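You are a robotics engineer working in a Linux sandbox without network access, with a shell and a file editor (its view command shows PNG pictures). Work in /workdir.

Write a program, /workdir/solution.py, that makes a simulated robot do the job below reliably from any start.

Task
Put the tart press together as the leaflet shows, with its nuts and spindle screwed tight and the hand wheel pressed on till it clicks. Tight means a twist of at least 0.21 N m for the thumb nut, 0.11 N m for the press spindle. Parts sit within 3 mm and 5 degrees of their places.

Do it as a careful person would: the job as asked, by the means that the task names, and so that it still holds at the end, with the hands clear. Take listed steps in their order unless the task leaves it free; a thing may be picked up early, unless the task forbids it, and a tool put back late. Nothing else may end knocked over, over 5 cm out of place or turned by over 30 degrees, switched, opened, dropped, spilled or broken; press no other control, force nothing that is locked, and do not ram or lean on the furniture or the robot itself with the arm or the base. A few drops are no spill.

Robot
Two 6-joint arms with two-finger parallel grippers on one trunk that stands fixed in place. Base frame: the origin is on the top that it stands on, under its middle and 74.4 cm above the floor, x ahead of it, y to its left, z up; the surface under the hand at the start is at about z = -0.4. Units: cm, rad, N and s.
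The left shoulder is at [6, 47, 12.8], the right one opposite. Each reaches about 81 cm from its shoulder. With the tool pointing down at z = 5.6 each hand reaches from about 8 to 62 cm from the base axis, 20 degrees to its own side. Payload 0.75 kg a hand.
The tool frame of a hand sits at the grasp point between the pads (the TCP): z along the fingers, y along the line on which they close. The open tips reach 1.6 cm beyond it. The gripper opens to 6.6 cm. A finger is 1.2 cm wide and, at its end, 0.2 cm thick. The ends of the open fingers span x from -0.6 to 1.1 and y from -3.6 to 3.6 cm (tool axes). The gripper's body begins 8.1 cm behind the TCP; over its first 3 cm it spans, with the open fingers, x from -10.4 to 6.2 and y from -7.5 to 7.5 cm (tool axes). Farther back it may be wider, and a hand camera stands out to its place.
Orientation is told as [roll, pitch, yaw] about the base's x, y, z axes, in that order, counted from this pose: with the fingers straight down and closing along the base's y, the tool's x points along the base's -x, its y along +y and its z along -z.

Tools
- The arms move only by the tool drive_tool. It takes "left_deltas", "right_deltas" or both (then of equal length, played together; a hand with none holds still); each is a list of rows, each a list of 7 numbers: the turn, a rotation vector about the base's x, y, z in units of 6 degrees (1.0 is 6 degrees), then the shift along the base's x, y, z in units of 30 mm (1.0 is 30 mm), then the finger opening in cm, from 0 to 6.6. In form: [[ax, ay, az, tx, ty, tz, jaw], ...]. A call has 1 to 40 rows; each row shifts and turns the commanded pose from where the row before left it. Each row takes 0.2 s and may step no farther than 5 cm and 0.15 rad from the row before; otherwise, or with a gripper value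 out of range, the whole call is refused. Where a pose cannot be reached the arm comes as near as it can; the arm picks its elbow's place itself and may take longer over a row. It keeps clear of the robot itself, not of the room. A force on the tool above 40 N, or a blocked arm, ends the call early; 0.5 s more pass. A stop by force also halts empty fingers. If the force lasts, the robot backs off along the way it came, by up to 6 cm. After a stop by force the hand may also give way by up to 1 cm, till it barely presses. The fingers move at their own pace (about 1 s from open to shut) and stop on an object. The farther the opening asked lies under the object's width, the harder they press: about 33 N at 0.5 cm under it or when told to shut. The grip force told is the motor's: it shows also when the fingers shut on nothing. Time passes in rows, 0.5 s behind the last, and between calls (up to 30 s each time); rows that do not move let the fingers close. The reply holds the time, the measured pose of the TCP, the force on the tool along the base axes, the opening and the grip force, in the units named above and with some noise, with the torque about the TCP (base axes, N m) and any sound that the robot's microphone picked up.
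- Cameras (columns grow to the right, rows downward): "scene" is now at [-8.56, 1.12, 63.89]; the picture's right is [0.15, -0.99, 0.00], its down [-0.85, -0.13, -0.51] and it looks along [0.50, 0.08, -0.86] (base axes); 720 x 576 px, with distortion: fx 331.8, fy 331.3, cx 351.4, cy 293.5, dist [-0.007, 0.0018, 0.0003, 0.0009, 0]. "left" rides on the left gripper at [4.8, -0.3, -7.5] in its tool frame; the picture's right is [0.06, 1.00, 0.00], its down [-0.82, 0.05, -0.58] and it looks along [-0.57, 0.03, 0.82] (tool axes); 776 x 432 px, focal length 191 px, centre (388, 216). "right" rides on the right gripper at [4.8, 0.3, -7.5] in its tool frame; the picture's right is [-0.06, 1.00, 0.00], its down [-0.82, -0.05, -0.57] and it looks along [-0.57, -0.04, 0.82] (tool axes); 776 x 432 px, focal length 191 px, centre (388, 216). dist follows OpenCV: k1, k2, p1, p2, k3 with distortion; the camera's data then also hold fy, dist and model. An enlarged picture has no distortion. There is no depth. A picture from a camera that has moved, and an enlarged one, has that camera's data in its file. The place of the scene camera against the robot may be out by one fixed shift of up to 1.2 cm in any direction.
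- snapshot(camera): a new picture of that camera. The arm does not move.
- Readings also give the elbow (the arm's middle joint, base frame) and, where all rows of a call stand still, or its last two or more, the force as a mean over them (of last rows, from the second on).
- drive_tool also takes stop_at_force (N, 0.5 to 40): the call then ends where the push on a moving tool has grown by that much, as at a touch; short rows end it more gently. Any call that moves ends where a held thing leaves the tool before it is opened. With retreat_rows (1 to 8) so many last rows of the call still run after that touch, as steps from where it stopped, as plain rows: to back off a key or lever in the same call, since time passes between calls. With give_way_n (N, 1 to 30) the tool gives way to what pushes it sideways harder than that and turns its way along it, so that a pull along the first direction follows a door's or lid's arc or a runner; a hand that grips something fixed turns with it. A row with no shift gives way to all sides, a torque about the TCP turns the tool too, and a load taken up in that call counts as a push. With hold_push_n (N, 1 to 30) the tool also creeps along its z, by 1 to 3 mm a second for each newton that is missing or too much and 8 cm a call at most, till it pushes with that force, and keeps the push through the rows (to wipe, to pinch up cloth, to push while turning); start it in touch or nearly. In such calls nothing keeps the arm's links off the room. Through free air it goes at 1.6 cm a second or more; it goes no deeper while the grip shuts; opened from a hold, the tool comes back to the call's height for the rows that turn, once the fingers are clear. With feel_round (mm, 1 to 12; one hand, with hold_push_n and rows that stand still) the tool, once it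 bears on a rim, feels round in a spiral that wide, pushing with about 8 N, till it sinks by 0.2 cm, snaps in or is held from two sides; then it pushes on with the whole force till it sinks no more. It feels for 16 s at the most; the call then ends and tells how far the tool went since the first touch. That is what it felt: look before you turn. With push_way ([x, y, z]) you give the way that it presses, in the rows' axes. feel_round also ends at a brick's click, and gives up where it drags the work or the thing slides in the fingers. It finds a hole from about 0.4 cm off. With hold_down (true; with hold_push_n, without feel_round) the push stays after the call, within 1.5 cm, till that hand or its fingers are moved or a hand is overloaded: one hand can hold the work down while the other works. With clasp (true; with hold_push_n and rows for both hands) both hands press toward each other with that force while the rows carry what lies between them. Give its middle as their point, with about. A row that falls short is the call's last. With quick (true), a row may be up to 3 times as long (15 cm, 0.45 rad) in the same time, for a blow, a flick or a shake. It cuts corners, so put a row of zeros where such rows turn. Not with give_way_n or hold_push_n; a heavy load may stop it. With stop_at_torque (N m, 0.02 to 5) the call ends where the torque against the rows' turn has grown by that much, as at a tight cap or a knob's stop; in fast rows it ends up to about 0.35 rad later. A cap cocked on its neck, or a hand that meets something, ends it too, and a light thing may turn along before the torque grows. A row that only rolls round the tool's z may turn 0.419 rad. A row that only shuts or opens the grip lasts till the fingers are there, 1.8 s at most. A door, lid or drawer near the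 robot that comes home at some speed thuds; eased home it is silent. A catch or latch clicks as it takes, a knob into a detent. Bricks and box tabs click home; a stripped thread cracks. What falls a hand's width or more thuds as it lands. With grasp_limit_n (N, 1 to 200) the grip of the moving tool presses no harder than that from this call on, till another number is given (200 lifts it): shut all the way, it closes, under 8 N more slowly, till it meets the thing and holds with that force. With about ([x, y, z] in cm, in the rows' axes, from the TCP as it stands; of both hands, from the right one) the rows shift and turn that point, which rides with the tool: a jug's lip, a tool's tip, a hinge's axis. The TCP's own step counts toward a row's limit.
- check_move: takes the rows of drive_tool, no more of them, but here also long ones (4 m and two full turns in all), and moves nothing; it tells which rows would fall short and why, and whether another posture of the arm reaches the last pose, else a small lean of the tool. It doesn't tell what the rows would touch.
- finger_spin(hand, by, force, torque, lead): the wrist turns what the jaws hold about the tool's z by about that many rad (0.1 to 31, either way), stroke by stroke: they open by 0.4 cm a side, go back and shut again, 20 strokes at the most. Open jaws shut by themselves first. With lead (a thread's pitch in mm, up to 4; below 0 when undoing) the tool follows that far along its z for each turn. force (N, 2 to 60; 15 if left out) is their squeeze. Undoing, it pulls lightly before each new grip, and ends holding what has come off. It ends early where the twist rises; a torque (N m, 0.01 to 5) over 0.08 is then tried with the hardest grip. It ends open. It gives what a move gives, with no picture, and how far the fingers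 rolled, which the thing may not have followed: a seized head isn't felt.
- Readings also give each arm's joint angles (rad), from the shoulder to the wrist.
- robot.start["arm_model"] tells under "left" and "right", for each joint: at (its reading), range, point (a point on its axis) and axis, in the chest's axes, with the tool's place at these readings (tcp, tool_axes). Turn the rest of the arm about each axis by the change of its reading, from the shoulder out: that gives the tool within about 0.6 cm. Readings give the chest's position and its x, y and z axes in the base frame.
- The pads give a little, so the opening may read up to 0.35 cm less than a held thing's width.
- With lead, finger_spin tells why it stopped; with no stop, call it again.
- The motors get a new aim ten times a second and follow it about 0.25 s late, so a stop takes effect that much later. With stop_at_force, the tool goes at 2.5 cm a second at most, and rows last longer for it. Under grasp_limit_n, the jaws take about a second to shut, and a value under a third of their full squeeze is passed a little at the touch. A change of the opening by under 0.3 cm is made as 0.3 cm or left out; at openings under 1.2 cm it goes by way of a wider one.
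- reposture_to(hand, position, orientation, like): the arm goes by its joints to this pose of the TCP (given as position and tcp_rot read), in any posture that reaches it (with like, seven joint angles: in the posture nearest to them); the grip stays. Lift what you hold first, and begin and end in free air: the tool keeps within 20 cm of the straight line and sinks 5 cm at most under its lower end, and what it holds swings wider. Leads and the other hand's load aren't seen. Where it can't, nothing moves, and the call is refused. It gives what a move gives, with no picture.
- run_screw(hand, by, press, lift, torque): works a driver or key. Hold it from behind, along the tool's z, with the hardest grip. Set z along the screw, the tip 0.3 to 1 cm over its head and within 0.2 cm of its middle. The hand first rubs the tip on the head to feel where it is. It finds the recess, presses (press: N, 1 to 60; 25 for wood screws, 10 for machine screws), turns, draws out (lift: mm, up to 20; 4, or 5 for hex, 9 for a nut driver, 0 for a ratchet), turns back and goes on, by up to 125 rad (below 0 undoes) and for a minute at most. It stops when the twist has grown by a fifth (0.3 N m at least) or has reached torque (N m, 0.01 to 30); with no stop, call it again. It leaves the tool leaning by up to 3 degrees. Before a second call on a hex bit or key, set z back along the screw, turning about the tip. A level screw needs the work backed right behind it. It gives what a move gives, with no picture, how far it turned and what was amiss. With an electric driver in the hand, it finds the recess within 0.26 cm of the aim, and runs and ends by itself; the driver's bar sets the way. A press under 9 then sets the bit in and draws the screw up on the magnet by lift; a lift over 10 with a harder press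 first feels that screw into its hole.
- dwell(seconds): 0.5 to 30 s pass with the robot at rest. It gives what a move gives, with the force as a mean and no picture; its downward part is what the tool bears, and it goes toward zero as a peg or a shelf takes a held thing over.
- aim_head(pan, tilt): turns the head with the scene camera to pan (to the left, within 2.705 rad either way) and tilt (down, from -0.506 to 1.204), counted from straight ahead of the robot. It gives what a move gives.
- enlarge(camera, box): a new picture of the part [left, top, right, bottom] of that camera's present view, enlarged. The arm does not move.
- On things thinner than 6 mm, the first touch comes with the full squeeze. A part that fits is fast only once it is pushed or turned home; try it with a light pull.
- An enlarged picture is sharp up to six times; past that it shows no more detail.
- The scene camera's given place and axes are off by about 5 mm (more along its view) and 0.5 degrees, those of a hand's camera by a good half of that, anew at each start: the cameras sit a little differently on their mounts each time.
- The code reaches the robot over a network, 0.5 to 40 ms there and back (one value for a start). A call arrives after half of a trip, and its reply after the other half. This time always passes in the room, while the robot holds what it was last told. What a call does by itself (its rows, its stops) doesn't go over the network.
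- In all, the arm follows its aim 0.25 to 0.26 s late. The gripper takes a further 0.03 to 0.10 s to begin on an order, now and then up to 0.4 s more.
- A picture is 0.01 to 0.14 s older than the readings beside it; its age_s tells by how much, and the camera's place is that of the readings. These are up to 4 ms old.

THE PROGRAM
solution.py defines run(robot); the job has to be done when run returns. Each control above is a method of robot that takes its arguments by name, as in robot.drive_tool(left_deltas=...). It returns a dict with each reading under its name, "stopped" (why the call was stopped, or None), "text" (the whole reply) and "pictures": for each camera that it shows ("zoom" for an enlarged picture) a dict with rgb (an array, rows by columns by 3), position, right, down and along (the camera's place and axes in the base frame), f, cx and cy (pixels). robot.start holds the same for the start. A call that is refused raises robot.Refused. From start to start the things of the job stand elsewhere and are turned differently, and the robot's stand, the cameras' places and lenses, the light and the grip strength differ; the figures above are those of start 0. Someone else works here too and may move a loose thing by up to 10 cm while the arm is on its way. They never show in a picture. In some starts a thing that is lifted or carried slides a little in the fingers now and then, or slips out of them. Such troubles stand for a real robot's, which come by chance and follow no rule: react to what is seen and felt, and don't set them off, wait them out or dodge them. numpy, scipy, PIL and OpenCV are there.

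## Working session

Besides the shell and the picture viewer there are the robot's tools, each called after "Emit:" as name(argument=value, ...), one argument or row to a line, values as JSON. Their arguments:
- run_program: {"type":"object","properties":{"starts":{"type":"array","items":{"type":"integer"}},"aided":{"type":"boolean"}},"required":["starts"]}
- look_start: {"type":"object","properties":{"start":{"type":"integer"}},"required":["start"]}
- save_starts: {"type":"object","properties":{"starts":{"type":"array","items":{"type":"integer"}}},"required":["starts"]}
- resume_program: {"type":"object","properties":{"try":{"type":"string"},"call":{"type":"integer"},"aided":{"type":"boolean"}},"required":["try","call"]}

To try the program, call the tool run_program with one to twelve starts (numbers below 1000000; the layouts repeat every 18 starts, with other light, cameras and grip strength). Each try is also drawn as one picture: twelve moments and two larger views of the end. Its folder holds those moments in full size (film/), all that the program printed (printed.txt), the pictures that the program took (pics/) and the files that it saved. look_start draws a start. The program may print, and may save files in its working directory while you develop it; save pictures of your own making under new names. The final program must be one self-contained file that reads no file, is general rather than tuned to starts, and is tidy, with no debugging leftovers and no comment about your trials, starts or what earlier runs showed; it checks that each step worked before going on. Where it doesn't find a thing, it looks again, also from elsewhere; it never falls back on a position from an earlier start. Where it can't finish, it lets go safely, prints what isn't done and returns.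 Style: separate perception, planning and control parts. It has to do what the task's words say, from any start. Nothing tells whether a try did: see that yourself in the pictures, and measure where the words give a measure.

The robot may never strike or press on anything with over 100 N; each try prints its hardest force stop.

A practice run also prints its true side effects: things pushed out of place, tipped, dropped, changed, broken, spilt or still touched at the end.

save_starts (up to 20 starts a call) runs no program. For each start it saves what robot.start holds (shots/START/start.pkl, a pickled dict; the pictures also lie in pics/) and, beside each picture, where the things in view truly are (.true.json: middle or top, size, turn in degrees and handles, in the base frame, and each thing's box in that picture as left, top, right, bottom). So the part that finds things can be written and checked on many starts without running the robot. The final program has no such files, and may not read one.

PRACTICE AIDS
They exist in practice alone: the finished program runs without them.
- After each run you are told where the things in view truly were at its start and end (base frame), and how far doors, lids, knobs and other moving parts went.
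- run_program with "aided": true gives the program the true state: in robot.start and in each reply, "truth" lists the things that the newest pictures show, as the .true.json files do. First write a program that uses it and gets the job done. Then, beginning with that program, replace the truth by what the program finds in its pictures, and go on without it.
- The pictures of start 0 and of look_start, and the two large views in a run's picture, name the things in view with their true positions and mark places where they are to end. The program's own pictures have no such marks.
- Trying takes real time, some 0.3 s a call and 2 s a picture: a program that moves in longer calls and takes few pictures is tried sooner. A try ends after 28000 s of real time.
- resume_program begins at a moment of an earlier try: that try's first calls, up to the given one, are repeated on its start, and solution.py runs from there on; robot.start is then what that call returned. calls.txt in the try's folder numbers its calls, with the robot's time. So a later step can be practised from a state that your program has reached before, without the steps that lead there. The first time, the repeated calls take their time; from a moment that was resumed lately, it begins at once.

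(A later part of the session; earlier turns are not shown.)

```bash
cd /workdir && cat src/k_task.py src/d_arm.py
```

```text
# ======================================================================
# The job
# ======================================================================

# A step of the leaflet: the part, its places along the base, and the kind of thing that guides it.  Then the heights
# of its foot: when it is home, where it meets its guide, from where it comes straight down, and how far above home
# it ends for the time being, because the hand can go no lower or its thread begins.  Then the force that sends it
# home, and the twist that makes it tight.
Step = collections.namedtuple("Step", "kind places guide foot entry clear gap push twist", defaults=(0.0, TOUCH, 0.0))
STEPS = (Step("peg", SEATS, "base", 2.2, 2.8, 2.8, push=FIRM_PUSH),
         Step("die", SEATS, "peg", 2.8, 4.0, 5.4, push=18),
         Step("tin", SEATS, "die", 4.02, 4.6, 5.4, gap=0.45),
         Step("spring", PILLARS, "base", 2.18, SHOULDER_TOP, STUD_TOP, gap=1.0),
         Step("plate", (0,), "base", 9.2, SHOULDER_TOP, STUD_TOP),
         Step("bush", PILLARS, "base", 9.2, SHOULDER_TOP, STUD_TOP, push=FIRM_PUSH),
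         Step("punch", SEATS, "plate", 6.88, 8.9, 10.4),
         Step("bar", (0,), "punch", 11.4, 12.4, 12.4),
         Step("bridge", (0,), "base", SHOULDER_TOP, STUD_TOP, STUD_TOP),
         Step("nut", PILLARS, "base", 15.65, STUD_TOP, STUD_TOP, gap=0.75, twist=0.21),
         Step("spindle", (0,), "bridge", 12.68, 16.45, 16.45, gap=1.09, twist=0.11),
         Step("wheel", (0,), "spindle", 18.5, 19.7, 19.7, push=FIRM_PUSH))
# The spindle lies on its side, and is stood in the block so that it can be gripped along its axis.
STAND_UP = Step("spindle", (0,), "block", 0.45, 2.9, 2.9)


class Fitter(Worker):
    """Takes parts and puts them in their places."""

    # ---- taking

    def sees(self, hand, thing, *spreads):
        """Looks closely at a thing, allowing for a narrow spread and then for a wide one, which needs a better match."""
        for spread, clearly in zip(spreads, (0.7, 0.77)):
            before = thing.local
            self.world.loosen(thing, np.multiply(spread, (1, 1, 1, 1, 1, thing.local[2, 2] < 0.9 or not thing.shape.round)))
            middle = carried(self.world.pose(thing), thing.shape.middle)
            if self.look(hand, [thing], 1.6 if thing.shape.bound < 4 else 1.15, middle).get(thing, 0) > clearly:
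                return True
            thing.local = before
        return False

    def lose(self, thing, reason):
        self.world.refuted.append((thing.kind, self.world.pose(thing)[:3, 3]))
        self.world.forget(thing)
        self.in_doubt = True
        raise Setback(f"the {thing.kind} {reason}")

    def hover(self, thing, choice, rise=PICK_RISE):
        """Brings the open fingers over a thing and looks at it."""
        hand, thing.grip = self.hands[choice.hand], choice.grip
        hand.jaw = openings(thing.grip)[1]
        self.travel(hand, raised(choice.tool, rise))
        if not self.sees(hand, thing, (0.15, 0.15, 0, 0, 0, 0.02), (0.5, 0.5, 0.1, 0.02, 0.02, 0.1)):
            self.lose(thing, "isn't where it was")
        return hand

    def reach_for(self, thing, choice, rise=PICK_RISE):
        """Brings the open fingers down round a thing."""
        before = self.world.pose(thing)
        hand = self.hover(thing, choice, rise)
        if self.in_doubt:
            raise Setback(f"something near the {thing.kind} has moved")
        tool = self.world.pose(thing) @ inverse(before) @ choice.tool
        if thing.holder and thing.shape.round:
            tool = pose(tool[:3, 3], choice.tool[:3, :3])
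        if np.abs(hand.miss(tool, UP)[:2]).max() > 0.7:
            self.glide(hand, raised(tool, rise))
        if self.descend(hand, tool, UP, 0.0) > 0.3:
            raise Setback(f"the {thing.kind} isn't free to be gripped")
        return hand

    def squeeze(self, hand, thing, force):
        hand.set_jaw(0.0, force)
        if not -0.6 < hand.opening - thing.grip.width < 0.25:
            raise Setback(f"the {thing.kind} was missed by the fingers")

    def grip(self, thing, choice):
        hand, world = self.reach_for(thing, choice), self.world
        self.squeeze(hand, thing, thing.grip.force)
        held = inverse(hand.tool) @ world.pose(thing)
        held[1, 3] -= carried(held, UP * thing.grip.height)[1]
        thing.suspect = thing.holder is world.base
        world.put(thing, hand.name, hand.tool @ held, (0.06, 0.04, 0.05, 0.02, 0.02, 0.02))
        return hand

    def take(self, thing, choice):
        hand = self.grip(thing, choice)
        self.glide(hand, raised(hand.tool, PICK_RISE))
        self.check_hold(hand)

    def check_hold(self, hand):
        """Finds how the held thing sits in the fingers."""
        thing = hand.load
        if not (self.sees(hand, thing, (0.06, 0.02, 0.08, 0.01, 0.03, 0.01), (0.4, 0.03, 0.4, 0.03, 0.25, 0.03))
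                or thing.suspect):
            thing.suspect = True
            raise Setback(f"the {thing.kind} can't be made out in the fingers")

    # ---- putting down

    def tool_for(self, hand, frame):
        """The pose of the tool that puts what it holds at a pose, with the least turn."""
        thing = hand.load
        now = self.world.pose(thing)
        if thing.shape.round:
            frame = pose(frame[:3, 3], turn_between(now[:3, 2], frame[:3, 2]) @ now[:3, :3])
        elif frame[:3, 0] @ now[:3, 0] < 0:
            frame = frame @ upright((0, 0, 0), np.pi)
        return frame @ inverse(thing.local)

    def bring_over(self, hand, goal):
        """Carries the held thing to where it can come straight down on a goal."""
        thing = hand.load
        for _ in range(3):
            held, choice = thing.local, Planner(self.world, thing).hovering(goal)
            if choice.cost == np.inf:
                raise Setback(f"the {thing.kind} can't be put down as it is held")
            self.travel(hand, choice.tool)
            self.check_hold(hand)
            if np.abs(carried(held, thing.shape.skin) - carried(thing.local, thing.shape.skin)).max() < 0.4:
                return

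    def insert(self, hand, step, x):
        """Lines the held thing up just above the height at which it meets its guide, and lowers it."""
        thing, entry = hand.load, step.entry - step.foot
        lowest = step.gap if step.gap and not step.twist else step.gap - 0.6
        for attempt in range(3):
            self.descend(hand, self.tool_for(hand, self.goal(step, x).pose), thing.local[:3, 3], entry + 0.9)
            self.check_hold(hand)
            tool, foot = self.tool_for(hand, self.goal(step, x).pose), thing.local[:3, 3]
            if np.abs(hand.miss(tool, foot) * (4, 4, 0, 40, 40, 50)).max() > 1:
                self.glide(hand, raised(tool, entry + 1.6))
                self.glide(hand, raised(tool, entry + 1.0))
            self.descend(hand, tool, foot, entry)
            height = self.descend(hand, tool, foot, lowest, 0.0, TOUCH + 5 * attempt)
            if step.push > TOUCH and height < entry - 0.1:
                height = self.descend(hand, tool, foot, lowest, 0.0, step.push)
            self.world.loosen(self.holder(step), (0.08, 0.08, 0, 0, 0, 0.008))
            if height - step.gap < np.clip(step.clear - step.foot - step.gap - 0.25, 0.15, 0.6):
                return
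            self.glide(hand, raised(hand.tool, entry + 1.6 - height), free=False)
        thing.suspect = True
        raise Setback(f"the {thing.kind} doesn't go home")

    def withdraw(self, hand, thing):
        """Takes the hand off a thing, and looks where that rests."""
        hand.relax()
        hand.set_jaw(openings(thing.grip)[1])
        self.glide(hand, raised(hand.tool, PICK_RISE))
        near = (0.08, 0.08, 0.2, 0.025, 0.025, 0.02) if thing.holder else (0.2, 0.2, 0.01, 0.003, 0.003, 0.04)
        if not self.sees(hand, thing, near, np.multiply(near, (5, 5, 4, 10, 10, 4))):
            self.lose(thing, "isn't where it was put")

    def rise(self, hand, step):
        """Lifts the hand and what it holds straight off the press."""
        lowest = self.world.pose(hand.load)[:3, 3] if hand.load else carried(hand.tool, UP)
        if within(np.abs(carried(inverse(self.world.pose(self.world.base)), lowest)), (0, 0), (13, 5)):
            self.glide(hand, raised(hand.tool, max(step.clear + 2 - lowest[2], 0)))

    def release(self, hand, holder, frame):
        thing = hand.load
        thing.suspect = False
        self.world.put(thing, holder, self.tool_for(hand, frame) @ thing.local, np.zeros(6))
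        self.withdraw(hand, thing)

    def press(self, thing, step, x):
        """Presses a push fit home with the fingertips."""
        grip, home = GRIPS[thing.kind], self.goal(step, x).pose
        top = raised(home, thing.shape.height - grip.height + grip.depth + TIP_PADDING)
        choice = Planner(self.world, thing).reaching(top)
        hand = self.hands[choice.hand]
        hand.jaw = 1.0 if thing.kind == "peg" else 2.2
        self.travel(hand, raised(choice.tool, PICK_RISE - 0.7))
        self.look(hand)
        tool = self.goal(step, x).pose @ inverse(home) @ choice.tool
        self.descend(hand, tool, UP, thing.local[2, 3] - step.foot + 0.3)
        self.descend(hand, tool, UP, -0.7, 0.0, FIRM_PUSH + 2)
        felt = tip_height(hand.tool, hand.opening) - thing.shape.height - step.foot
        self.world.put(thing, self.world.base, raised(self.goal(step, x).pose, max(felt, 0)), np.zeros(6))
        self.glide(hand, raised(hand.tool, 1.0), free=False)
        self.withdraw(hand, thing)
        if felt < -0.5:
            raise Setback(f"the fingertips went past the {thing.kind}")

    def put_down(self, hand, stop):
        self.bring_over(hand, stop)
        if self.in_doubt:
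            raise Setback("something on the table has moved")
        self.descend(hand, self.tool_for(hand, stop.pose), hand.load.local[:3, 3], 0.6)
        self.descend(hand, self.tool_for(hand, stop.pose), hand.load.local[:3, 3], -0.8, 0.0)
        self.release(hand, None, stop.pose)

    # ---- screwing

    def steady(self, hand, thing):
        """Brings the fingertips back to a part on its thread, since rolling shakes the joints out of place."""
        for _ in range(4):
            hand.relax(0.5)
            lean = angle_between(-hand.tool[:3, 2], UP)
            pad = carried(hand.tool, UP * (FINGER_SECTIONS[0, 0] - thing.grip.depth))
            miss = self.world.pose(thing)[:3, 3] + UP * (thing.grip.height + 0.15 + lean) - pad
            if np.abs(miss).max() < 0.25:
                return
            self.glide(hand, shifted(hand.tool, miss), free=False)

    def regrip(self, hand, thing, roll, force):
        """Lets go of a part on its thread, turns the last joint to an angle, and grips the part again."""
        hand.set_jaw(openings(thing.grip)[1])
        self.steady(hand, thing)
        hand.roll(roll)
        if not self.sees(hand, thing, (0, 0, 0.15, 0, 0, 0), (0.05, 0.05, 0.4, 0.03, 0.03, 0)):
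            self.lose(thing, "has left its thread")
        self.steady(hand, thing)
        self.squeeze(hand, thing, force)

    def tighten(self, hand, thing, twist):
        """Turns a seated part on with a firm grip.  Tells whether it came to bear the twist, with some to spare."""
        self.regrip(hand, thing, -0.5, HARDEST)
        for i in itertools.count():
            hand.roll(hand.aim[5] + (0.06 if i > 3 and hand.twist < 0.07 else 0.1 * twist))
            if hand.twist > 1.35 * twist + 0.05 or hand.aim[5] > 0.7:
                return hand.aim[5] <= 0.7

    def screw(self, thing, step):
        """Runs a part down its thread with a grip so light that it slips once the part is seated, and tightens it."""
        hand = self.reach_for(thing, Planner(self.world, thing).spinning(self.world.pose(thing)), SPIN_RISE)
        for _ in range(30):
            first, last = self.room(hand, [thing]).rolls(hand.angles, openings(thing.grip)[1])
            self.regrip(hand, thing, first, 8)
            near = thing.local[2, 3] < step.foot + 0.25
            seated = 0.09 if near else 0.15
            for angle in np.linspace(first, last, 5 if near else 2)[1:]:
                hand.roll(angle, -0.15 * UP * (not near))
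                if hand.twist > seated:
                    break
            if hand.twist > seated and self.tighten(hand, thing, step.twist):
                hand.set_jaw(openings(thing.grip)[1])
                self.glide(hand, raised(hand.tool, SPIN_RISE))
                return
        raise Setback(f"the {thing.kind} turns without end")

    # ---- the leaflet's steps

    def holder(self, step):
        return self.world.block if step is STAND_UP else self.world.base

    def goal(self, step, x):
        """Where a part belongs, given where its guides truly are."""
        offsets = [thing.local[:2, 3] - (thing.place, 0) for thing in self.world.of_kind(step.guide)
                   if thing.place is not None and abs(thing.place - x) < 4]
        place = np.r_[np.mean(offsets or [(0, 0)], 0) + (x, 0), step.foot]
        return Goal(self.world.pose(self.holder(step)) @ pose(place), step.clear - step.foot + 2.0, step.gap,
                    1.25 if step is STAND_UP else 0.45)

    def fit(self, hand, step, x):
        self.bring_over(hand, self.goal(step, x))
        self.insert(hand, step, x)
        self.release(hand, self.holder(step), raised(self.goal(step, x).pose, step.gap * bool(step.twist)))
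        self.rise(hand, step)

    def finish(self, thing, step, x):
        """Screws or presses home a part that is on its guide, and checks that it sits in its place."""
        def unclicked():
            return step.kind == "wheel" and not any(hand.clicks for hand in self.hands.values())

        if step.twist:
            self.screw(thing, step)
        elif step.kind in ("peg", "bush") or unclicked():
            self.press(thing, step, x)
        turn = 0.0 if thing.shape.round else wrapped(yaw_of(thing.local), np.pi)
        if (np.linalg.norm(thing.local[:3, 3] - (x, 0, step.foot)) < 0.3 and not unclicked()
                and max(angle_between(thing.local[:3, 2], UP), abs(turn)) < np.radians(5)):
            thing.place = x

    def take_stock(self, step, x):
        """Looks again for all things; for a missing part of this step also at its place, on the base and in the block."""
        world = self.world
        self.survey()
        self.in_doubt = False
        for thing in world.of_kind(step.kind):
            for guide in [step] + [STAND_UP] * (step.kind == "spindle"):
                heights = np.linspace(guide.foot, guide.entry, 1 + int(guide.entry - guide.foot))
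                rests = [pose(UP * (height + lean), rotation((lean, 0, 0)))
                         for height in heights for lean in ((0, 0.3, 0.6) if thing.shape.round and len(heights) < 5 else (0,))]
                if not thing.known:
                    self.rummage(thing, self.holder(guide), x, (2, 2), rests)
            if not thing.known:
                rests = [raised(rest, 2.3) for rest in thing.shape.rests]
                self.rummage(thing, world.base, 0, (12.5, 5.5), rests)
        self.search(toppled=True)

    def part_for(self, step, x):
        """The part that is in hand, or else the free one nearest to a place."""
        if self.in_doubt:
            self.take_stock(step, x)
        world, place = self.world, self.goal(step, x).pose[:3, 3]
        things = [thing for thing in world.of_kind(step.kind) if thing.known and thing.place is None]
        if not things or not world.base.known:
            self.in_doubt = True
            raise Setback(f"no {step.kind if world.base.known else 'base'} is to be seen")
        return min(things, key=lambda thing: (thing.holder not in HANDS, flat_distance(world.pose(thing)[:3, 3], place)))

    def move(self, thing, step, x):
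        """Takes a part to its place, or to a stop on the way there."""
        if step.kind == "spindle" and abs(thing.local[2, 2]) < 0.87:
            step = STAND_UP
        planner, goal = Planner(self.world, thing), self.goal(step, x)
        if thing.holder not in HANDS:
            choice = planner.first_grasp(self.world.pose(thing), goal)
            if choice.cost == np.inf:
                self.lose(thing, "offers no grasp")
            self.take(thing, choice)
        hand = self.hands[thing.holder]
        self.rise(hand, step)
        stop = planner.next_stop(goal)
        if stop is goal:
            self.fit(hand, step, x)
        else:
            thing.stopovers += 1
            self.put_down(hand, stop)

    def advance(self, step, x):
        """Does the next thing that brings a part toward a place."""
        def on_guide():
            return (thing.holder is self.world.base and flat_distance(thing.local[:3, 3], (x, 0)) < 0.3
                    and thing.local[2, 3] < step.entry + 0.1 and thing.local[2, 2] > 0.985)

        thing = self.part_for(step, x)
        if thing.holder is self.world.base and not (on_guide() and self.world.doubt(thing, thing.holder).max() < 0.25):
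            self.hover(thing, Planner(self.world, thing).reaching(upright(self.world.pose(thing)[:3, 3] + 2 * UP,
                                                                          yaw_of(self.world.pose(thing)))))
        if not on_guide() or not (step.twist or step.push == FIRM_PUSH or thing.local[2, 3] < step.foot + 0.3):
            self.move(thing, step, x)
        if on_guide():
            self.finish(thing, step, x)
        if thing.holder is self.world.base and thing.place is None:
            raise Setback(f"the {thing.kind} doesn't sit in its place")

    def recover(self, step):
        """Frees the hands after a setback."""
        for hand in self.hands.values():
            if hand.load:
                hand.call("dwell", seconds=1.5)
                if hand.opening < 0.5 * hand.load.grip.width:
                    self.world.forget(hand.load)
                    self.in_doubt = True
            if not hand.load and hand.jaw == 0:
                hand.relax()
                hand.set_jaw(min(hand.opening + 1.3, 6.6))
            if hand.tool[2, 3] < STUD_TOP + 5:
                self.glide(hand, raised(hand.tool, 2.0))
            self.rise(hand, step)

    def is_done(self, step, x):
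        return any(thing.place == x for thing in self.world.of_kind(step.kind))

    def accomplish(self, step, x):
        self.world.mishaps.clear()
        self.world.refuted.clear()
        for hand in self.hands.values():
            hand.clicks = 0
        for _ in range(14):
            if self.is_done(step, x):
                return
            try:
                self.advance(step, x)
            except (Setback, self.robot.Refused) as setback:
                print(f"Setback: {setback}.")
                self.world.mishaps.append(self.last_goal)
                with contextlib.suppress(Setback, self.robot.Refused):
                    self.recover(step)

    def assemble(self):
        for step in STEPS:
            for x in step.places:
                self.accomplish(step, x)
                if not self.is_done(step, x):
                    return

    def stand_back(self):
        """Puts down whatever is still held and takes the hands clear."""
        for hand in sorted(self.hands.values(), key=lambda hand: not hand.load) * 2:
            with contextlib.suppress(Setback, self.robot.Refused):
                if hand.load:
                    self.put_down(hand, Planner(self.world, hand.load).any_stop())
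                self.park(hand)


def run(robot):
    fitter = Fitter(robot)
    fitter.get_ready()
    fitter.assemble()
    fitter.stand_back()
    undone = [step.kind for step in STEPS for x in step.places if not fitter.is_done(step, x)]
    print("Not fitted: " + ", ".join(undone) + "." if undone else "The press is put together.")
def about_y(angle):
    c, s = np.cos(angle), np.sin(angle)
    return np.array([[c, 0, s], [0, 1, 0], [-s, 0, c]])


def about_z(angle):
    c, s = np.cos(angle), np.sin(angle)
    return np.array([[c, -s, 0], [s, c, 0], [0, 0, 1]])


class Arm:
    """The kinematics of one arm.  Both arms count their six angles the same way."""

    def __init__(self, start, hand):
        self.hand, model = hand, start["arm_model"][hand]
        points = np.array(model["point"]) + start["chest position"]
        self.shoulder = points[1]
        upper, fore = points[3] - points[1], points[5] - points[3]
        self.upper, self.fore = np.linalg.norm(upper), np.linalg.norm(fore)
        self.tool = np.linalg.norm(np.array(model["tcp"]) - model["point"][5])
        self.kink = model["at"][3] - angle_between(upper, fore)
        self.limits = np.array(model["range"])[[0, 1, 3, 4, 5, 6]]

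    def links(self, angles):
        """The tool's pose, and a point on each joint's axis with that axis."""
        waist = about_z(angles[0])
        forearm = waist @ about_y(angles[1] + angles[2]) @ about_z(angles[3])
        tool = forearm @ about_y(angles[4]) @ about_z(angles[5])
        elbow = self.shoulder + self.upper * waist @ about_y(angles[1] + self.kink)[:, 2]
        wrist = elbow + self.fore * forearm[:, 2]
        points = np.array([self.shoulder, self.shoulder, elbow, wrist, wrist, wrist])
        axes = np.array([UP, waist[:, 1], waist[:, 1], forearm[:, 2], forearm[:, 1], tool[:, 2]])
        return pose(wrist + self.tool * tool[:, 2], tool), points, axes

    def forward(self, angles):
        return self.links(angles)[0]

    def jacobian(self, angles):
        tool, points, axes = self.links(angles)
        return np.vstack([np.cross(axes, tool[:3, 3] - points).T, axes.T])

    def levers(self, angles):
        """For each joint, a measure of the lever that gravity has on it."""
        tool, points, axes = self.links(angles)
        return (np.cross(UP, carried(tool, (0, 0, -10)) - points) * axes).sum(1) / (1, 40, 30, 10, 10, 1)

    def solve(self, tool):
        """The angles for a pose of the tool, elbow up and wrist bent; None beyond reach."""
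        wrist = tool[:3, 3] - self.tool * tool[:3, 2] - self.shoulder
        cosine = (wrist @ wrist - self.upper ** 2 - self.fore ** 2) / (2 * self.upper * self.fore)
        if abs(cosine) >= 1:
            return None
        bend, waist = np.arccos(cosine), np.arctan2(wrist[1], wrist[0])
        lean = (np.arctan2(np.hypot(wrist[0], wrist[1]), wrist[2])
                - np.arctan2(self.fore * np.sin(bend), self.upper + self.fore * cosine))
        rest = (about_z(waist) @ about_y(lean + bend)).T @ tool[:3, :3]
        return np.array([waist, lean - self.kink, bend + self.kink, np.arctan2(rest[1, 2], rest[0, 2]),
                         np.arccos(np.clip(rest[2, 2], -1, 1)), np.arctan2(rest[2, 1], -rest[2, 0])])

    def read(self, reply):
        """The angles that agree best with the rounded readings of both the joints and the tool."""
        angles = np.delete(reply[self.hand + "_joint angles"], 2) * ((-1, 1, 1, -1, 1, -1) if self.hand == "left" else 1)
        told, tool = read_tool(reply, self.hand), self.forward(angles)
        weights = np.array([0.08, 0.08, 0.08, 0.8, 0.8, 0.8])
        miss = np.r_[(told - tool)[:3, 3], rotation_vector(told[:3, :3] @ tool[:3, :3].T)] * weights
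        slopes = self.jacobian(angles) * weights[:, None]
        return angles + np.linalg.solve(slopes.T @ slopes + np.eye(6), miss @ slopes)


class TrueArm:
    """An arm whose foot, joints and tool are off by known errors.  Angles are those that the motors tell."""

    def __init__(self, arm, foot, joint_errors, wobble):
        self.arm, self.foot, self.joint_errors, self.wobble = arm, foot, joint_errors, wobble
        self.shoulder = carried(foot, arm.shoulder)

    def forward(self, angles):
        return self.foot @ self.arm.forward(angles + self.joint_errors(angles)) @ self.wobble

    def joints(self, angles):
        return carried(self.foot, self.arm.links(angles + self.joint_errors(angles))[1])

    def solve(self, tool):
        true = self.arm.solve(inverse(self.foot) @ tool @ inverse(self.wobble))
        return None if true is None else true - self.joint_errors(true - self.joint_errors(true))


def read_tool(reply, hand):
    """The tool's pose as the motors tell it."""
    return pose(reply[hand + "_position"], Rotation.from_euler("xyz", reply[hand + "_tcp_rot"]).as_matrix() @ FINGERS_DOWN)
```

```bash
cd /workdir && cat src/f_world.py src/g_detect.py
```

```text
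# ======================================================================
# Perception: where things, hands and cameras truly are
# ======================================================================

MAP_LOW, MAP_SIZE = np.array([-40.0, -90.0]), (135, 200)
MAP_CELLS = np.stack([*np.mgrid[:MAP_SIZE[0], :MAP_SIZE[1]], np.zeros(MAP_SIZE)], -1) + np.r_[MAP_LOW, 0]


class Linked:
    """A pose, and how its twist depends on the world's unknowns."""

    def __init__(self, frame, slopes):
        self.pose, self.slopes = frame, slopes

    def then(self, step):
        return Linked(self.pose @ step, adjoint(inverse(step)) @ self.slopes)

    def seen_from(self, other):
        step = inverse(other.pose) @ self.pose
        return Linked(step, self.slopes - adjoint(inverse(step)) @ other.slopes)


class Thing:
    """A part of the kit.  Its holder is the table (None), a hand's name or the base; its place is where it is fitted."""

    def __init__(self, kind, slot):
        self.kind, self.shape, self.slot = kind, SHAPES[kind], slot
        self.holder, self.local, self.known, self.place = None, np.eye(4), False, None
        self.grip, self.stopovers, self.suspect = GRIPS.get(kind), 0, False


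class World:
    """One Kalman filter over the poses of all things and the errors of arms and cameras.

    Its axes are those of the base frame, but the table's top is at z = 0.  Beside it there is a map of how high
    foreign things stand and where the table is bare, a list of the postures in which something went wrong, and one
    of the finds that a close look has refuted.
    """

    WOBBLE = np.array([0.05, 0.05, 0.05, 0.002, 0.002, 0.002])
    SEEN = 0.45

    def __init__(self, start):
        self.arms = {hand: Arm(start, hand) for hand in HANDS}
        self.angles = {hand: self.arms[hand].read(start) for hand in HANDS}
        self.openings = {hand: start[hand + "_grip_width"] for hand in HANDS}
        self.mounts = {hand: inverse(read_tool(start, hand)) @ Picture(hand, start["pictures"][hand]).stated
                       for hand in HANDS}
        spreads = {"stand": (0, 0, 0.8, 0, 0, 0), "head": (0.7, 0.7, 0.7, 0, 0, 0),
                   ("mount", "scene"): (0.4, 0.4, 0.7, 0.008, 0.008, 0.008)}
        for hand in HANDS:
            spreads["foot", hand] = (0.3, 0.3, 0.3, 0.005, 0.005, 0)
            spreads["offsets", hand] = np.radians([1.0, 1.2, 1.2, 3.0, 2.0, 2.5])
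            spreads["sag", hand] = np.radians([0.1, 0.6, 0.6, 0.5, 0.5, 0.1])
            spreads["wobble", hand] = self.WOBBLE
            spreads["mount", hand] = (0.18, 0.18, 0.28, 0.005, 0.005, 0.005)
        kinds = [kind for kind, count in COUNTS.items() for _ in range(count)]
        slots = [slice(6 * i, 6 * i + 6) for i in range(len(spreads) + len(kinds))]
        self.slots = dict(zip(spreads, slots))
        self.things = [Thing(kind, slot) for kind, slot in zip(kinds, slots[len(spreads):])]
        self.base, self.block = self.of_kind("base")[0], self.of_kind("block")[0]
        self.covariance = np.diag(np.r_[np.concatenate(list(spreads.values())), np.zeros(6 * len(kinds))] ** 2)
        self.mean = np.zeros(len(self.covariance))
        self.heights, self.bare = np.zeros(MAP_SIZE), np.zeros(MAP_SIZE, bool)
        self.mishaps, self.refuted = [], []

    def of_kind(self, kind):
        return [thing for thing in self.things if thing.kind == kind]

    def known(self):
        return [thing for thing in self.things if thing.known]

    # ---- poses

    def _table(self):
        return Linked(np.eye(4), np.zeros((6, len(self.mean))))

    def _erring(self, linked, slot):
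        result = linked.then(nudged(np.eye(4), self.mean[slot]))
        result.slopes[:, slot] += np.eye(6)
        return result

    def _stand(self):
        return self._erring(self._table().then(pose(0.5 * UP)), self.slots["stand"])

    def _foot(self, hand):
        shoulder = self.arms[hand].shoulder
        return self._erring(self._stand().then(pose(shoulder)), self.slots["foot", hand]).then(pose(-shoulder))

    def _loads(self, hand, angles):
        """For each joint, what its error grows with."""
        return np.r_[angles[0], self.arms[hand].levers(angles)[1:5], angles[5]]

    def _joint_errors(self, hand, angles):
        return self.mean[self.slots["offsets", hand]] + self.mean[self.slots["sag", hand]] * self._loads(hand, angles)

    def _tool(self, hand, angles):
        true = angles + self._joint_errors(hand, angles)
        frame = self.arms[hand].forward(true)
        result = self._foot(hand).then(frame)
        slopes = (frame[:3, :3].T @ self.arms[hand].jacobian(true).reshape(2, 3, 6)).reshape(6, 6)
        result.slopes[:, self.slots["offsets", hand]] += slopes
        result.slopes[:, self.slots["sag", hand]] += slopes * self._loads(hand, angles)
        return self._erring(result, self.slots["wobble", hand])

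    def _camera(self, picture):
        if picture.camera == "scene":
            stated = self._erring(self._stand(), self.slots["head"]).then(picture.stated)
        else:
            stated = self._tool(picture.camera, self.angles[picture.camera]).then(self.mounts[picture.camera])
        return self._erring(stated, self.slots["mount", picture.camera])

    def _link(self, body):
        if body is None:
            return self._table()
        if body in HANDS:
            return self._tool(body, self.angles[body])
        return self._erring(self._link(body.holder).then(body.local), body.slot)

    def pose(self, body):
        """The pose of a thing, or of a hand's tool."""
        return self._link(body).pose

    def camera(self, picture):
        return self._camera(picture).pose

    def foot(self, hand):
        return self._foot(hand).pose

    def kinematics(self, hand):
        """The arm with its errors as they are now known."""
        return TrueArm(self.arms[hand], self.foot(hand), functools.partial(self._joint_errors, hand),
                       nudged(np.eye(4), self.mean[self.slots["wobble", hand]]))

    def doubt(self, body, other=None):
        """The standard deviations of one body's twist as seen from another."""
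        slopes = self._link(body).seen_from(self._link(other)).slopes
        return np.sqrt(np.maximum(np.diag(slopes @ self.covariance @ slopes.T), 0))

    # ---- events

    def arm_moved(self, hand, angles, opening):
        kept = np.exp(-np.abs(angles - self.angles[hand]).sum())
        slot = self.slots["wobble", hand]
        self.mean[slot] *= kept
        self.covariance[slot] *= kept
        self.covariance[:, slot] *= kept
        self.covariance[slot, slot] += np.diag(self.WOBBLE ** 2 * (1 - kept ** 2))
        self.angles[hand], self.openings[hand] = angles, opening

    def put(self, thing, holder, frame, spread):
        """Starts afresh on a thing that is believed to be at the given pose."""
        thing.local, thing.holder, thing.known = inverse(self.pose(holder)) @ frame, holder, True
        self.mean[thing.slot] = self.covariance[thing.slot] = self.covariance[:, thing.slot] = 0
        self.loosen(thing, spread)

    def forget(self, thing):
        thing.holder, thing.known, thing.place = None, False, None

    def loosen(self, thing, spread):
        """Allows that a thing has shifted and turned by so much, in its holder's axes; if held, about the grip."""
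        pivot = pose(UP * thing.grip.height) if thing.holder in HANDS else np.eye(4)
        ways = adjoint(pivot) @ np.kron(np.eye(2), thing.local[:3, :3].T) * spread
        self.covariance[thing.slot, thing.slot] += ways @ ways.T

    # ---- pictures

    def robot_pieces(self, hand):
        """The corners of convex pieces that enclose an arm."""
        tool = self.pose(hand)
        shoulder, _, elbow, wrist = self.kinematics(hand).joints(self.angles[hand])[:4]
        return ([carried(tool, box_corners(*box)) for box in BODY_BOXES]
                + [beam_corners(shoulder, elbow, 3.0), beam_corners(elbow, wrist, 3.5),
                   box_corners((-6.5, -6.5, -10), (6.5, 6.5, 3)) + shoulder])

    def cover_robot(self, picture):
        back = inverse(self.camera(picture))
        for box in TRUNK_BOXES:
            picture.cover(carried(back, box_corners(*box)), 0)
        for hand in HANDS:
            pieces = [carried(self.pose(hand), piece) for piece in finger_pieces(self.openings[hand])]
            for piece in pieces + (self.robot_pieces(hand) if hand != picture.camera else []):
                picture.cover(carried(back, piece), 0.012 if hand == picture.camera else 0.006)

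    def shown_edges(self, picture, shape, frame, but=None, most=300):
        """The edges of a shape at some pose that the picture can show, and their share of all that face it."""
        camera = self.camera(picture)
        seen = inverse(camera) @ frame
        eye, middle = inverse(seen)[:3, 3], carried(seen, shape.middle)
        leeway = picture.size / 2 + 2 * shape.bound * picture.focal / max(middle[2] - shape.bound, 0.1)
        if middle[2] < -shape.bound or (np.abs(picture.pixels(middle) - picture.size / 2) > leeway).any():
            return np.zeros((0, 11)), 0.0
        edges = shape.edges(eye, float(np.clip(5 * np.linalg.norm(middle) / picture.focal, 0.02 * shape.bound + 0.06, 1)))
        lifted = edges[:, :3] + 0.05 * edges[:, 6:9]
        facing = ~shape.hides(lifted, eye)
        edges, lifted = edges[facing], carried(frame, lifted[facing])
        points = carried(seen, edges[:, :3])
        shown = picture.cells(picture.pixels(points))[2] & (points[:, 2] > 2.5)
        for other in self.known():
            if other is not but and shown.any():
                back = inverse(self.pose(other))
                shown[shown] = ~other.shape.hides(carried(back, lifted[shown]), carried(back, camera[:3, 3]))
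        share = edges[shown, 9].sum() / max(edges[:, 9].sum(), 1)
        edges = edges[shown]
        return edges[np.linspace(0, len(edges) - 1, min(most, len(edges))).astype(int)], share

    def fit_fingers(self, picture):
        """Finds how a hand's camera sits from the fingers in its picture, which must not be covered yet."""
        hand = picture.camera
        return self._fit(picture, {hand: finger_edges(self.openings[hand])}, True)[hand]

    def fit(self, picture, things, search=True, most=10):
        """Corrects the estimate by a picture.  Tells for each thing in view what share of its edges was met."""
        shown = {thing: self.shown_edges(picture, thing.shape, self.pose(thing), thing)[0] for thing in things}
        ranked = sorted(shown, key=lambda thing: -shown[thing][:, 9].sum())[:most]
        shown = {thing: shown[thing] for thing in ranked if shown[thing][:, 9].sum() >= 8}
        return self._fit(picture, shown, search) if shown else {}

    def _play(self, picture, body, edges):
        """The covariance of what a body's shape may be off by: a twist and a swelling.  Its size says little of depth."""
        size = 10 if body in HANDS else body.shape.bound
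        ray = np.zeros(7)
        if body not in HANDS:
            eye = carried(inverse(self.pose(body)), self.camera(picture)[:3, 3])
            ray[:3] = (eye - body.shape.middle) * (0.03 + edges[:, 10].max()) / size
        return np.diag(np.square([0.012] * 3 + [0.012 / size] * 3 + [0.6])) + np.outer(ray, ray)

    def _fit(self, picture, shown, search):
        prior, bodies = self.mean.copy(), list(shown)
        parts = [slice(7 * i, 7 * i + 7) for i in range(len(bodies))]
        play = block_diag(*[self._play(picture, body, shown[body]) for body in bodies])
        own, met = np.zeros(len(play)), np.ones(len(bodies))
        rounds = [None] * search + [(4.0, 2.8, 2.0), (1.6, 1.1, 0.7, 0.4, 0.2), (0.3, 0.0, 0.0)]
        for doubts in rounds:
            camera = self._camera(picture)
            links = [self._link(body).seen_from(camera) for body in bodies]
            slopes = np.concatenate([np.pad(link.slopes, ((0, 1), (0, 0))) for link in links])
            gain = self.covariance @ slopes.T
            spread = slopes @ gain + play
            outlines = [Outline(picture, nudged(link.pose, own[part][:6]), shown[body])
                        for body, link, part in zip(bodies, links, parts)]
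            now = slopes @ (self.mean - prior) + own
            drawn = now * (np.arange(len(now)) % 7 < 6)
            if doubts is None:
                pull = coarse_match(picture, outlines, spread)
            else:
                trusted = met >= self.SEEN * (doubts is rounds[-1])
                for outline in outlines:
                    outline.probe(picture, 2 * doubts[0] + 2)
                for doubt in doubts:
                    stiffness, force = np.zeros_like(spread), np.zeros(len(now))
                    for i in np.flatnonzero(trusted):
                        part = parts[i]
                        stiffness[part, part], force[part], met[i] = outlines[i].pull((now - drawn)[part], doubt)
                    softness = np.linalg.inv(np.eye(len(now)) + stiffness @ spread)
                    pull = softness @ (force + stiffness @ now)
                    now = spread @ pull
            self.mean, own = prior + gain @ pull, play @ pull
        self.covariance -= gain @ softness @ stiffness @ gain.T
        self.covariance = (self.covariance + self.covariance.T) / 2
        for thing in self.things:
            thing.local = nudged(thing.local, self.mean[thing.slot])
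            self.mean[thing.slot] = 0
        return dict(zip(bodies, met))


def coarse_match(picture, outlines, spread):
    """Tries the three ways in which the outlines may be farthest off.  Gives the best as a pull on the spread."""
    values, vectors = np.linalg.eigh(spread)
    root = vectors * np.sqrt(values)
    flow = np.concatenate([outline.flow @ root[7 * i:7 * i + 6] for i, outline in enumerate(outlines)])
    _, sizes, ways = np.linalg.svd(flow.reshape(-1, len(root)) / np.sqrt(len(flow)), full_matrices=False)
    if sizes[0] < 2.0:
        return np.zeros(len(root))
    step = max(2.0, np.cbrt(np.prod(6.4 * sizes[:3]) / 12000), sizes[0] / 10)
    counts = np.floor(3.2 * sizes[:3] / step)
    grid = np.array(list(itertools.product(*[np.arange(-n, n + 1) * step / size for n, size in zip(counts, sizes)])))
    grid = grid[np.linalg.norm(grid, axis=1) < 3.7]
    some = slice(None, None, 1 + len(flow) // 300)
    pixels, normals, weights = (np.concatenate([getattr(outline, name) for outline in outlines])[some]
                                for name in ("pixels", "normals", "weights"))
    moves = (flow[some] @ ways[:3].T).astype(np.float32)
    row, column, shown = picture.cells(pixels.astype(np.float32) + np.einsum("nij,gj->gni", moves, grid.astype(np.float32)))
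    layers = picture.edge_layers(int(np.clip(max(0.8 * step, np.linalg.norm(sizes[3:])), 2, 7)))
    scores = np.where(shown, layers[layer_of(normals), row, column], 40) @ weights / weights.sum() / 255
    best = grid[np.argmax(scores - 0.006 * (grid ** 2).sum(1))]
    return vectors @ (best @ ways[:3] / np.sqrt(values))


# ======================================================================
# Perception: finding things and free room on the table
# ======================================================================

FINE_SHIFTS = np.mgrid[-4:5, -4:5, :1].reshape(3, -1).T * 0.17


def map_index(points):
    cells = np.clip(np.rint(points[..., :2] - MAP_LOW).astype(int), 0, np.array(MAP_SIZE) - 1)
    return cells[..., 0], cells[..., 1]


def morphed(mask, operation, radius):
    return cv2.morphologyEx(mask.astype(np.uint8), operation, disc(radius)) > 0


def within(points, low, high):
    return ((points[..., :len(low)] >= low) & (points[..., :len(low)] <= high)).all(-1)


@functools.lru_cache(maxsize=None)
def sketch(shape, direction):
    """A few of the edges that a shape shows from afar."""
    eye = 50 * unit(np.array(direction) + 0.01)
    edges = shape.edges(eye, 0.35 + 0.08 * shape.bound)
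    return edges[~shape.hides(edges[:, :3] + 0.05 * edges[:, 6:9], eye)]


class Find:
    def __init__(self, kind, frame, score):
        self.kind, self.pose, self.score = kind, frame, score
        self.skin = carried(frame, SHAPES[kind].skin)

    def overlaps(self, skin):
        near = cKDTree(skin).query(self.skin, distance_upper_bound=0.6)[0] < 0.6
        return near.sum() > 0.25 * min(len(skin), len(self.skin))


class View:
    """A picture in which things are looked for on the table: first by colour, then by their edges."""

    GOOD_SCORE = 0.6

    def __init__(self, world, picture):
        self.world, self.picture = world, picture
        self.layers = functools.lru_cache(picture.edge_layers)
        self._refresh(world.known())
        logs = np.log(cv2.GaussianBlur(picture.rgb, (0, 0), 1.2).astype(np.float32) + 10)
        red, green, blue = cv2.split(logs - self._table_tone(logs))
        light, warm, tint = (red + green + blue) / 3, red - blue, np.abs(red + blue - 2 * green)
        shade = np.clip(-light, 0, 1)
        contrast = cv2.morphologyEx(light, cv2.MORPH_GRADIENT, disc(3))
        plain = (warm > -1.1) & (tint < 0.45) & (light > -1.3)
        pale = plain & ((warm < -0.07) | (light > 0.15))
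        self.masks = {
            "green": (red - green < -0.3) & (green - blue > -0.45) & (green > -1.3),
            "blue": (green - blue < -0.35) & (warm < -0.75) & (blue > -0.6),
            "yellow": (green - blue > 0.4) & (red - green < 0.7) & (red > -1.2),
            "red": red - green > 0.55,
            "dark": np.maximum(red, green) < -0.5,
            "brown": (warm > -0.1) & (light < -0.15) | (warm > 0.12),
            "pale": pale,
            "metal": pale | plain & (contrast > 0.2) & (warm < 0.25),
            "printed": morphed(contrast > 0.3, cv2.MORPH_DILATE, 8),
            "table": (light > -0.75) & (light < 0.25) & (warm > -0.15) & (warm < 0.13 + 1.1 * shade)
            & (tint < 0.09 + 0.3 * shade) & (contrast < 0.25),
            "foreign": (contrast > 0.3) | (tint > 0.4) | (light < -0.9)}

    def _refresh(self, known):
        """Takes up what the world has learnt about the camera, and which things are not to be looked among."""
        self.back = inverse(self.world.camera(self.picture))
        self.projection = np.r_[np.c_[self.picture.focal * np.eye(2), self.picture.centre], [UP]] @ self.back[:3]
        self.free = np.pad((~self.taken(known, 0.3) & (self.picture.covered == 0))[2:-2, 2:-2], 2)

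    def _flat_cells(self, points):
        if not points.size:
            return np.zeros(points.shape[:-1], int)
        pixels = cv2.perspectiveTransform(points.reshape(-1, 1, 3).astype(np.float32), self.projection)
        column, row = (np.clip(pixels[..., i] + 0.5, 0, self.picture.size[i] - 1).astype(np.int32) for i in (0, 1))
        return (row * int(self.picture.size[0]) + column).reshape(points.shape[:-1])

    def cells(self, points):
        seen = carried(self.back, points)
        row, column, shown = self.picture.cells(self.picture.pixels(seen))
        return row, column, shown & (seen[..., 2] > 2.5)

    def _table_tone(self, logs):
        """The colour of the bare table at each pixel, followed outward from the middle of the work place."""
        row, column, shown = self.cells(MAP_CELLS)
        colours = cv2.blur(logs, (5, 5))[row, column]
        inner = shown & within(MAP_CELLS, (0, -30), (50, 55))
        if inner.sum() < 50:
            return np.median(logs, (0, 1))
        tone = np.broadcast_to(np.median(colours[inner], 0), colours.shape)
        for _ in range(12):
            off = colours - tone
            light = off.mean(2, keepdims=True)
            weights = inner * np.exp(-(light[..., 0] / 0.25) ** 2 - (((off - light) / 0.06) ** 2).sum(2))
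            sums = cv2.GaussianBlur(np.dstack([colours * weights[..., None], weights]), (0, 0), 4)
            tone = (sums[..., :3] + 1e-4 * tone) / (sums[..., 3:] + 1e-4)
            inner = shown & morphed(morphed(weights > 0.3, cv2.MORPH_OPEN, 1), cv2.MORPH_DILATE, 6)
        ground = np.array([[0, 1, MAP_LOW[0]], [1, 0, MAP_LOW[1]], [0, 0, 0], [0, 0, 1]])
        return cv2.warpPerspective(tone.astype(np.float32), self.projection @ ground,
                                   tuple(map(int, self.picture.size)), borderMode=cv2.BORDER_REPLICATE)

    def taken(self, things, margin):
        """The pixels that show some things."""
        mask = np.zeros(self.picture.rgb.shape[:2], np.uint8)
        for thing in things:
            frame = self.back @ self.world.pose(thing)
            for solid in thing.shape.solids:
                points = carried(frame, solid.skin(2.0))
                points = points[points[:, 2] > 2.5]
                if len(points):
                    hull = cv2.convexHull(self.picture.pixels(points).astype(np.int32))
                    cv2.fillConvexPoly(mask, hull, 1)
                    cv2.polylines(mask, [hull], True, 1, 1 + int(2 * margin * self.picture.focal / points[:, 2].mean()))
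        return mask > 0

    def find(self, things, rests_of, low=(-12, -60), high=(80, 95), among=()):
        """The poses of as many of the things as are found between two corners, in the rests that rests_of gives.
        They may lie among some of the known things, but clear of the others."""
        known = [thing for thing in self.world.known() if thing not in among]
        self._refresh(known)
        finds = [find for kind in dict.fromkeys(thing.kind for thing in things) for rest in rests_of(kind)
                 for find in self._candidates(kind, rest, low, high)
                 if find.score > self.GOOD_SCORE - 0.05 * (kind == "spindle") and self._is_credible(find)]
        skins, found = [carried(self.world.pose(thing), thing.shape.skin) for thing in known], {}
        for find in sorted(finds, key=lambda find: -find.score - 0.03 * (find.pose[2, 2] > 0.99)):
            waiting = [thing for thing in things if thing.kind == find.kind and thing not in found]
            if waiting and not any(find.overlaps(skin) for skin in skins):
                found[waiting[0]] = find
                skins.append(find.skin)
        return found

    def _is_credible(self, find):
        """Whether a find is on the table, and has not been looked at twice in vain."""
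        world, place = self.world, find.pose[:3, 3]
        return (sum(kind == find.kind and flat_distance(place, other) < 1.5 for kind, other in world.refuted) < 2
                and (not world.bare.any() or morphed(world.bare, cv2.MORPH_DILATE, 12)[map_index(place)])
                and world.heights[map_index(place)] < 100)

    def _share(self, points, mask):
        cells = self._flat_cells(points)
        shown = self.free.take(cells)
        return (mask.take(cells) & shown).sum(-1) / np.maximum(shown.sum(-1), 0.3 * points.shape[-2])

    def _candidates(self, kind, rest, low, high):
        shape, mask = SHAPES[kind], self.masks[COLOURS[kind]]
        step, yaws, tipped = 0.5 + 0.01 * shape.bound, np.zeros(1), abs(rest[2, 2]) < 0.99
        if kind == "leaflet":
            yaws, low, high = np.arange(-0.3, 0.31, 0.03), (35, -20), (75, 60)
        elif tipped or not shape.round:
            yaws = np.arange(0, np.pi * (1 + tipped), 0.7 / shape.bound)
        probes = carried(rest, shape.skin[np.random.default_rng(0).permutation(len(shape.skin))[:24]])
        middle, on_table = carried(rest, shape.middle), carried(rest, shape.skin)[:, 2].min() < 0.2
        inside, outside = probes - 0.25 * unit(probes - middle), probes + 3.5 * unit((probes - middle) * (1, 3, 0))
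        row, column, shown = self.cells(MAP_CELLS + middle)
        coloured = morphed(mask & self.free, cv2.MORPH_OPEN, 3)[row, column] & shown
        places = np.mgrid[low[0]:high[0]:step, low[1]:high[1]:step, :1].reshape(3, -1).T
        places = places[morphed(coloured, cv2.MORPH_DILATE, 1 + int(shape.bound / 2))[map_index(places)]]
        tries = []
        for yaw in yaws:
            turn = about_z(yaw).T
            kept = places[self._share(places[:, None] + inside[:6] @ turn, mask) > 0.3]
            shares = (self._share(kept[:, None] + inside @ turn, mask)
                      - 0.6 * self._share(kept[:, None] + outside @ turn, mask) * (kind != "leaflet"))
            kept, shares = kept[shares > 0.33], shares[shares > 0.33]
            patches = np.floor(kept[:, :2] / 30) @ (1, 100)
            for patch in np.unique(patches):
                chosen = np.flatnonzero(patches == patch)
                chosen = chosen[np.argsort(-shares[chosen])[:800]]
                group, centre = kept[chosen], kept[chosen].mean(0)
                scores = (self._edge_scores(shape, upright(centre, yaw) @ rest, group - centre, [0], 5)[0]
                          + 0.4 * shares[chosen])
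                for _ in range(4):
                    best = np.argmax(scores)
                    tries.append((scores[best], upright(group[best], yaw) @ rest))
                    scores = scores - 9 * (np.linalg.norm(group - group[best], axis=1) < 2)
        turns, finer = np.array([0, -0.25, 0.25, -0.5, 0.5])[:1 + 4 * (len(yaws) > 1)] / shape.bound, []
        for _, frame in sorted(tries, key=lambda entry: -entry[0])[:10 + len(yaws)]:
            scores = self._edge_scores(shape, frame, FINE_SHIFTS, turns, 2)
            turn, shift = np.unravel_index(np.argmax(scores), scores.shape)
            finer.append((scores.max(), pose(frame[:3, 3] + FINE_SHIFTS[shift], about_z(turns[turn]) @ frame[:3, :3])))
        for _, frame in sorted(finer, key=lambda entry: -entry[0])[:7]:
            frame, score = self._settle(shape, frame)
            colour, table = (self._share(carried(frame @ inverse(rest), points), self.masks[name])
                             for points, name in ((inside, COLOURS[kind]), (outside, "table")))
            yield Find(kind, frame, score - 0.6 * max(0.65 - colour, 0) - 0.2 * max(0.5 - table, 0) * on_table)

    def _edge_scores(self, shape, frame, shifts, turns, slack):
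        """For each turn and shift of a pose: how many of the shape's edges have their like nearby."""
        edges = sketch(shape, tuple(np.rint(4 * unit(inverse(self.back @ frame)[:3, 3]))))
        layer = layer_of(Outline(self.picture, self.back @ frame, edges).normals)
        points = np.array([edges[:, :3] @ (about_z(turn) @ frame[:3, :3]).T for turn in turns]) + frame[:3, 3]
        cells = self._flat_cells(points.astype(np.float32)[:, None] + shifts.astype(np.float32)[:, None])
        values = np.where(self.free.take(cells), self.layers(slack).take(cells + layer * self.free.size), 90)
        return values @ edges[:, 9] / edges[:, 9].sum() / 255

    def _settle(self, shape, frame):
        """Slides a shape on the table till its edges fit.  Gives its pose and how well they do."""
        height, score = frame[2, 3], 0.0
        for doubts in ((2.0, 1.6, 1.2), (0.9, 0.6, 0.4, 0.2)):
            edges, share = self.world.shown_edges(self.picture, shape, frame, most=200)
            if edges[:, 9].sum() < 8:
                return frame, 0.0
            outline = Outline(self.picture, self.back @ frame, edges)
            outline.probe(self.picture, 2 * doubts[0] + 2)
            ways = np.diag([0, 0, 0, 0, 0, 0, 0.6])
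            ways[:6, :6] = np.kron(np.eye(2), frame[:3, :3].T) * (1, 1, 0.04 * shape.bound, 0.01, 0.01, 0.2)
            change = np.zeros(7)
            for doubt in doubts:
                stiffness, force, _ = outline.pull(ways @ change, doubt)
                change += np.linalg.solve(ways.T @ stiffness @ ways + np.eye(7), ways.T @ force - change)
            change = ways @ change
            frame = nudged(frame, change[:6])
            row, column, _ = self.picture.cells(outline.pixels + outline.flow @ change[:6])
            aligned = np.average(self.layers(1)[layer_of(outline.normals), row, column], weights=outline.weights) / 255
            score = (outline.clearness(change) + aligned) / 2 - 0.4 * max(0.6 - share, 0)
        ray = frame[:3, 3] - inverse(self.back)[:3, 3]
        return shifted(frame, ray * (height - frame[2, 3]) / ray[2]), score + 0.008 * min(shape.bound, 15)

    def terrain(self):
        """For each cell of the map: how high anything foreign may stand there, and whether it is bare table."""
        self._refresh(self.world.known())
        row, column, shown = self.cells(MAP_CELLS)
        taken = self.taken(self.world.known(), 1.0)[row, column]
        bare = morphed(self.masks["table"], cv2.MORPH_ERODE, 2)[row, column] & shown & ~taken
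        labels = cv2.connectedComponents(morphed(bare, cv2.MORPH_OPEN, 1).astype(np.uint8), connectivity=4)[1]
        table = (labels > 0) & np.isin(labels, labels[within(MAP_CELLS, (5, -30), (45, 55))])
        places = np.concatenate([MAP_CELLS[table]] + [carried(self.world.pose(thing), thing.shape.skin) + 4
                                                     for thing in self.world.known()])
        axes = self.world.pose(self.world.of_kind("leaflet")[0])[:3, :2]
        outside = (MAP_CELLS @ axes - (places @ axes).max(0)).max(2)
        own = np.any([within(MAP_CELLS, arm.shoulder[:2] - 14, arm.shoulder[:2] + 14)
                      for arm in self.world.arms.values()], 0)
        open_ground = shown & ~taken & ~own & (MAP_CELLS[..., 0] > 8) & (outside < -5)
        foreign = morphed(self.masks["foreign"], cv2.MORPH_DILATE, 4)[row, column] & open_ground
        rising = morphed(morphed(foreign, cv2.MORPH_CLOSE, 3) & open_ground & ~table, cv2.MORPH_OPEN, 1)
        heights, eye = 100.0 * (outside > 1), inverse(self.back)[:3, 3]
        for height in range(1, 28):
            heights[rising] = height
            rising &= ~table[map_index(eye + (MAP_CELLS - eye) * eye[2] / (eye[2] - height))]
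        inside = cv2.fillConvexPoly(np.zeros(MAP_SIZE, np.uint8), cv2.convexHull(np.argwhere(table)[:, ::-1].copy()), 1)
        return heights, (inside > 0) & (heights == 0) & (table | taken)
```

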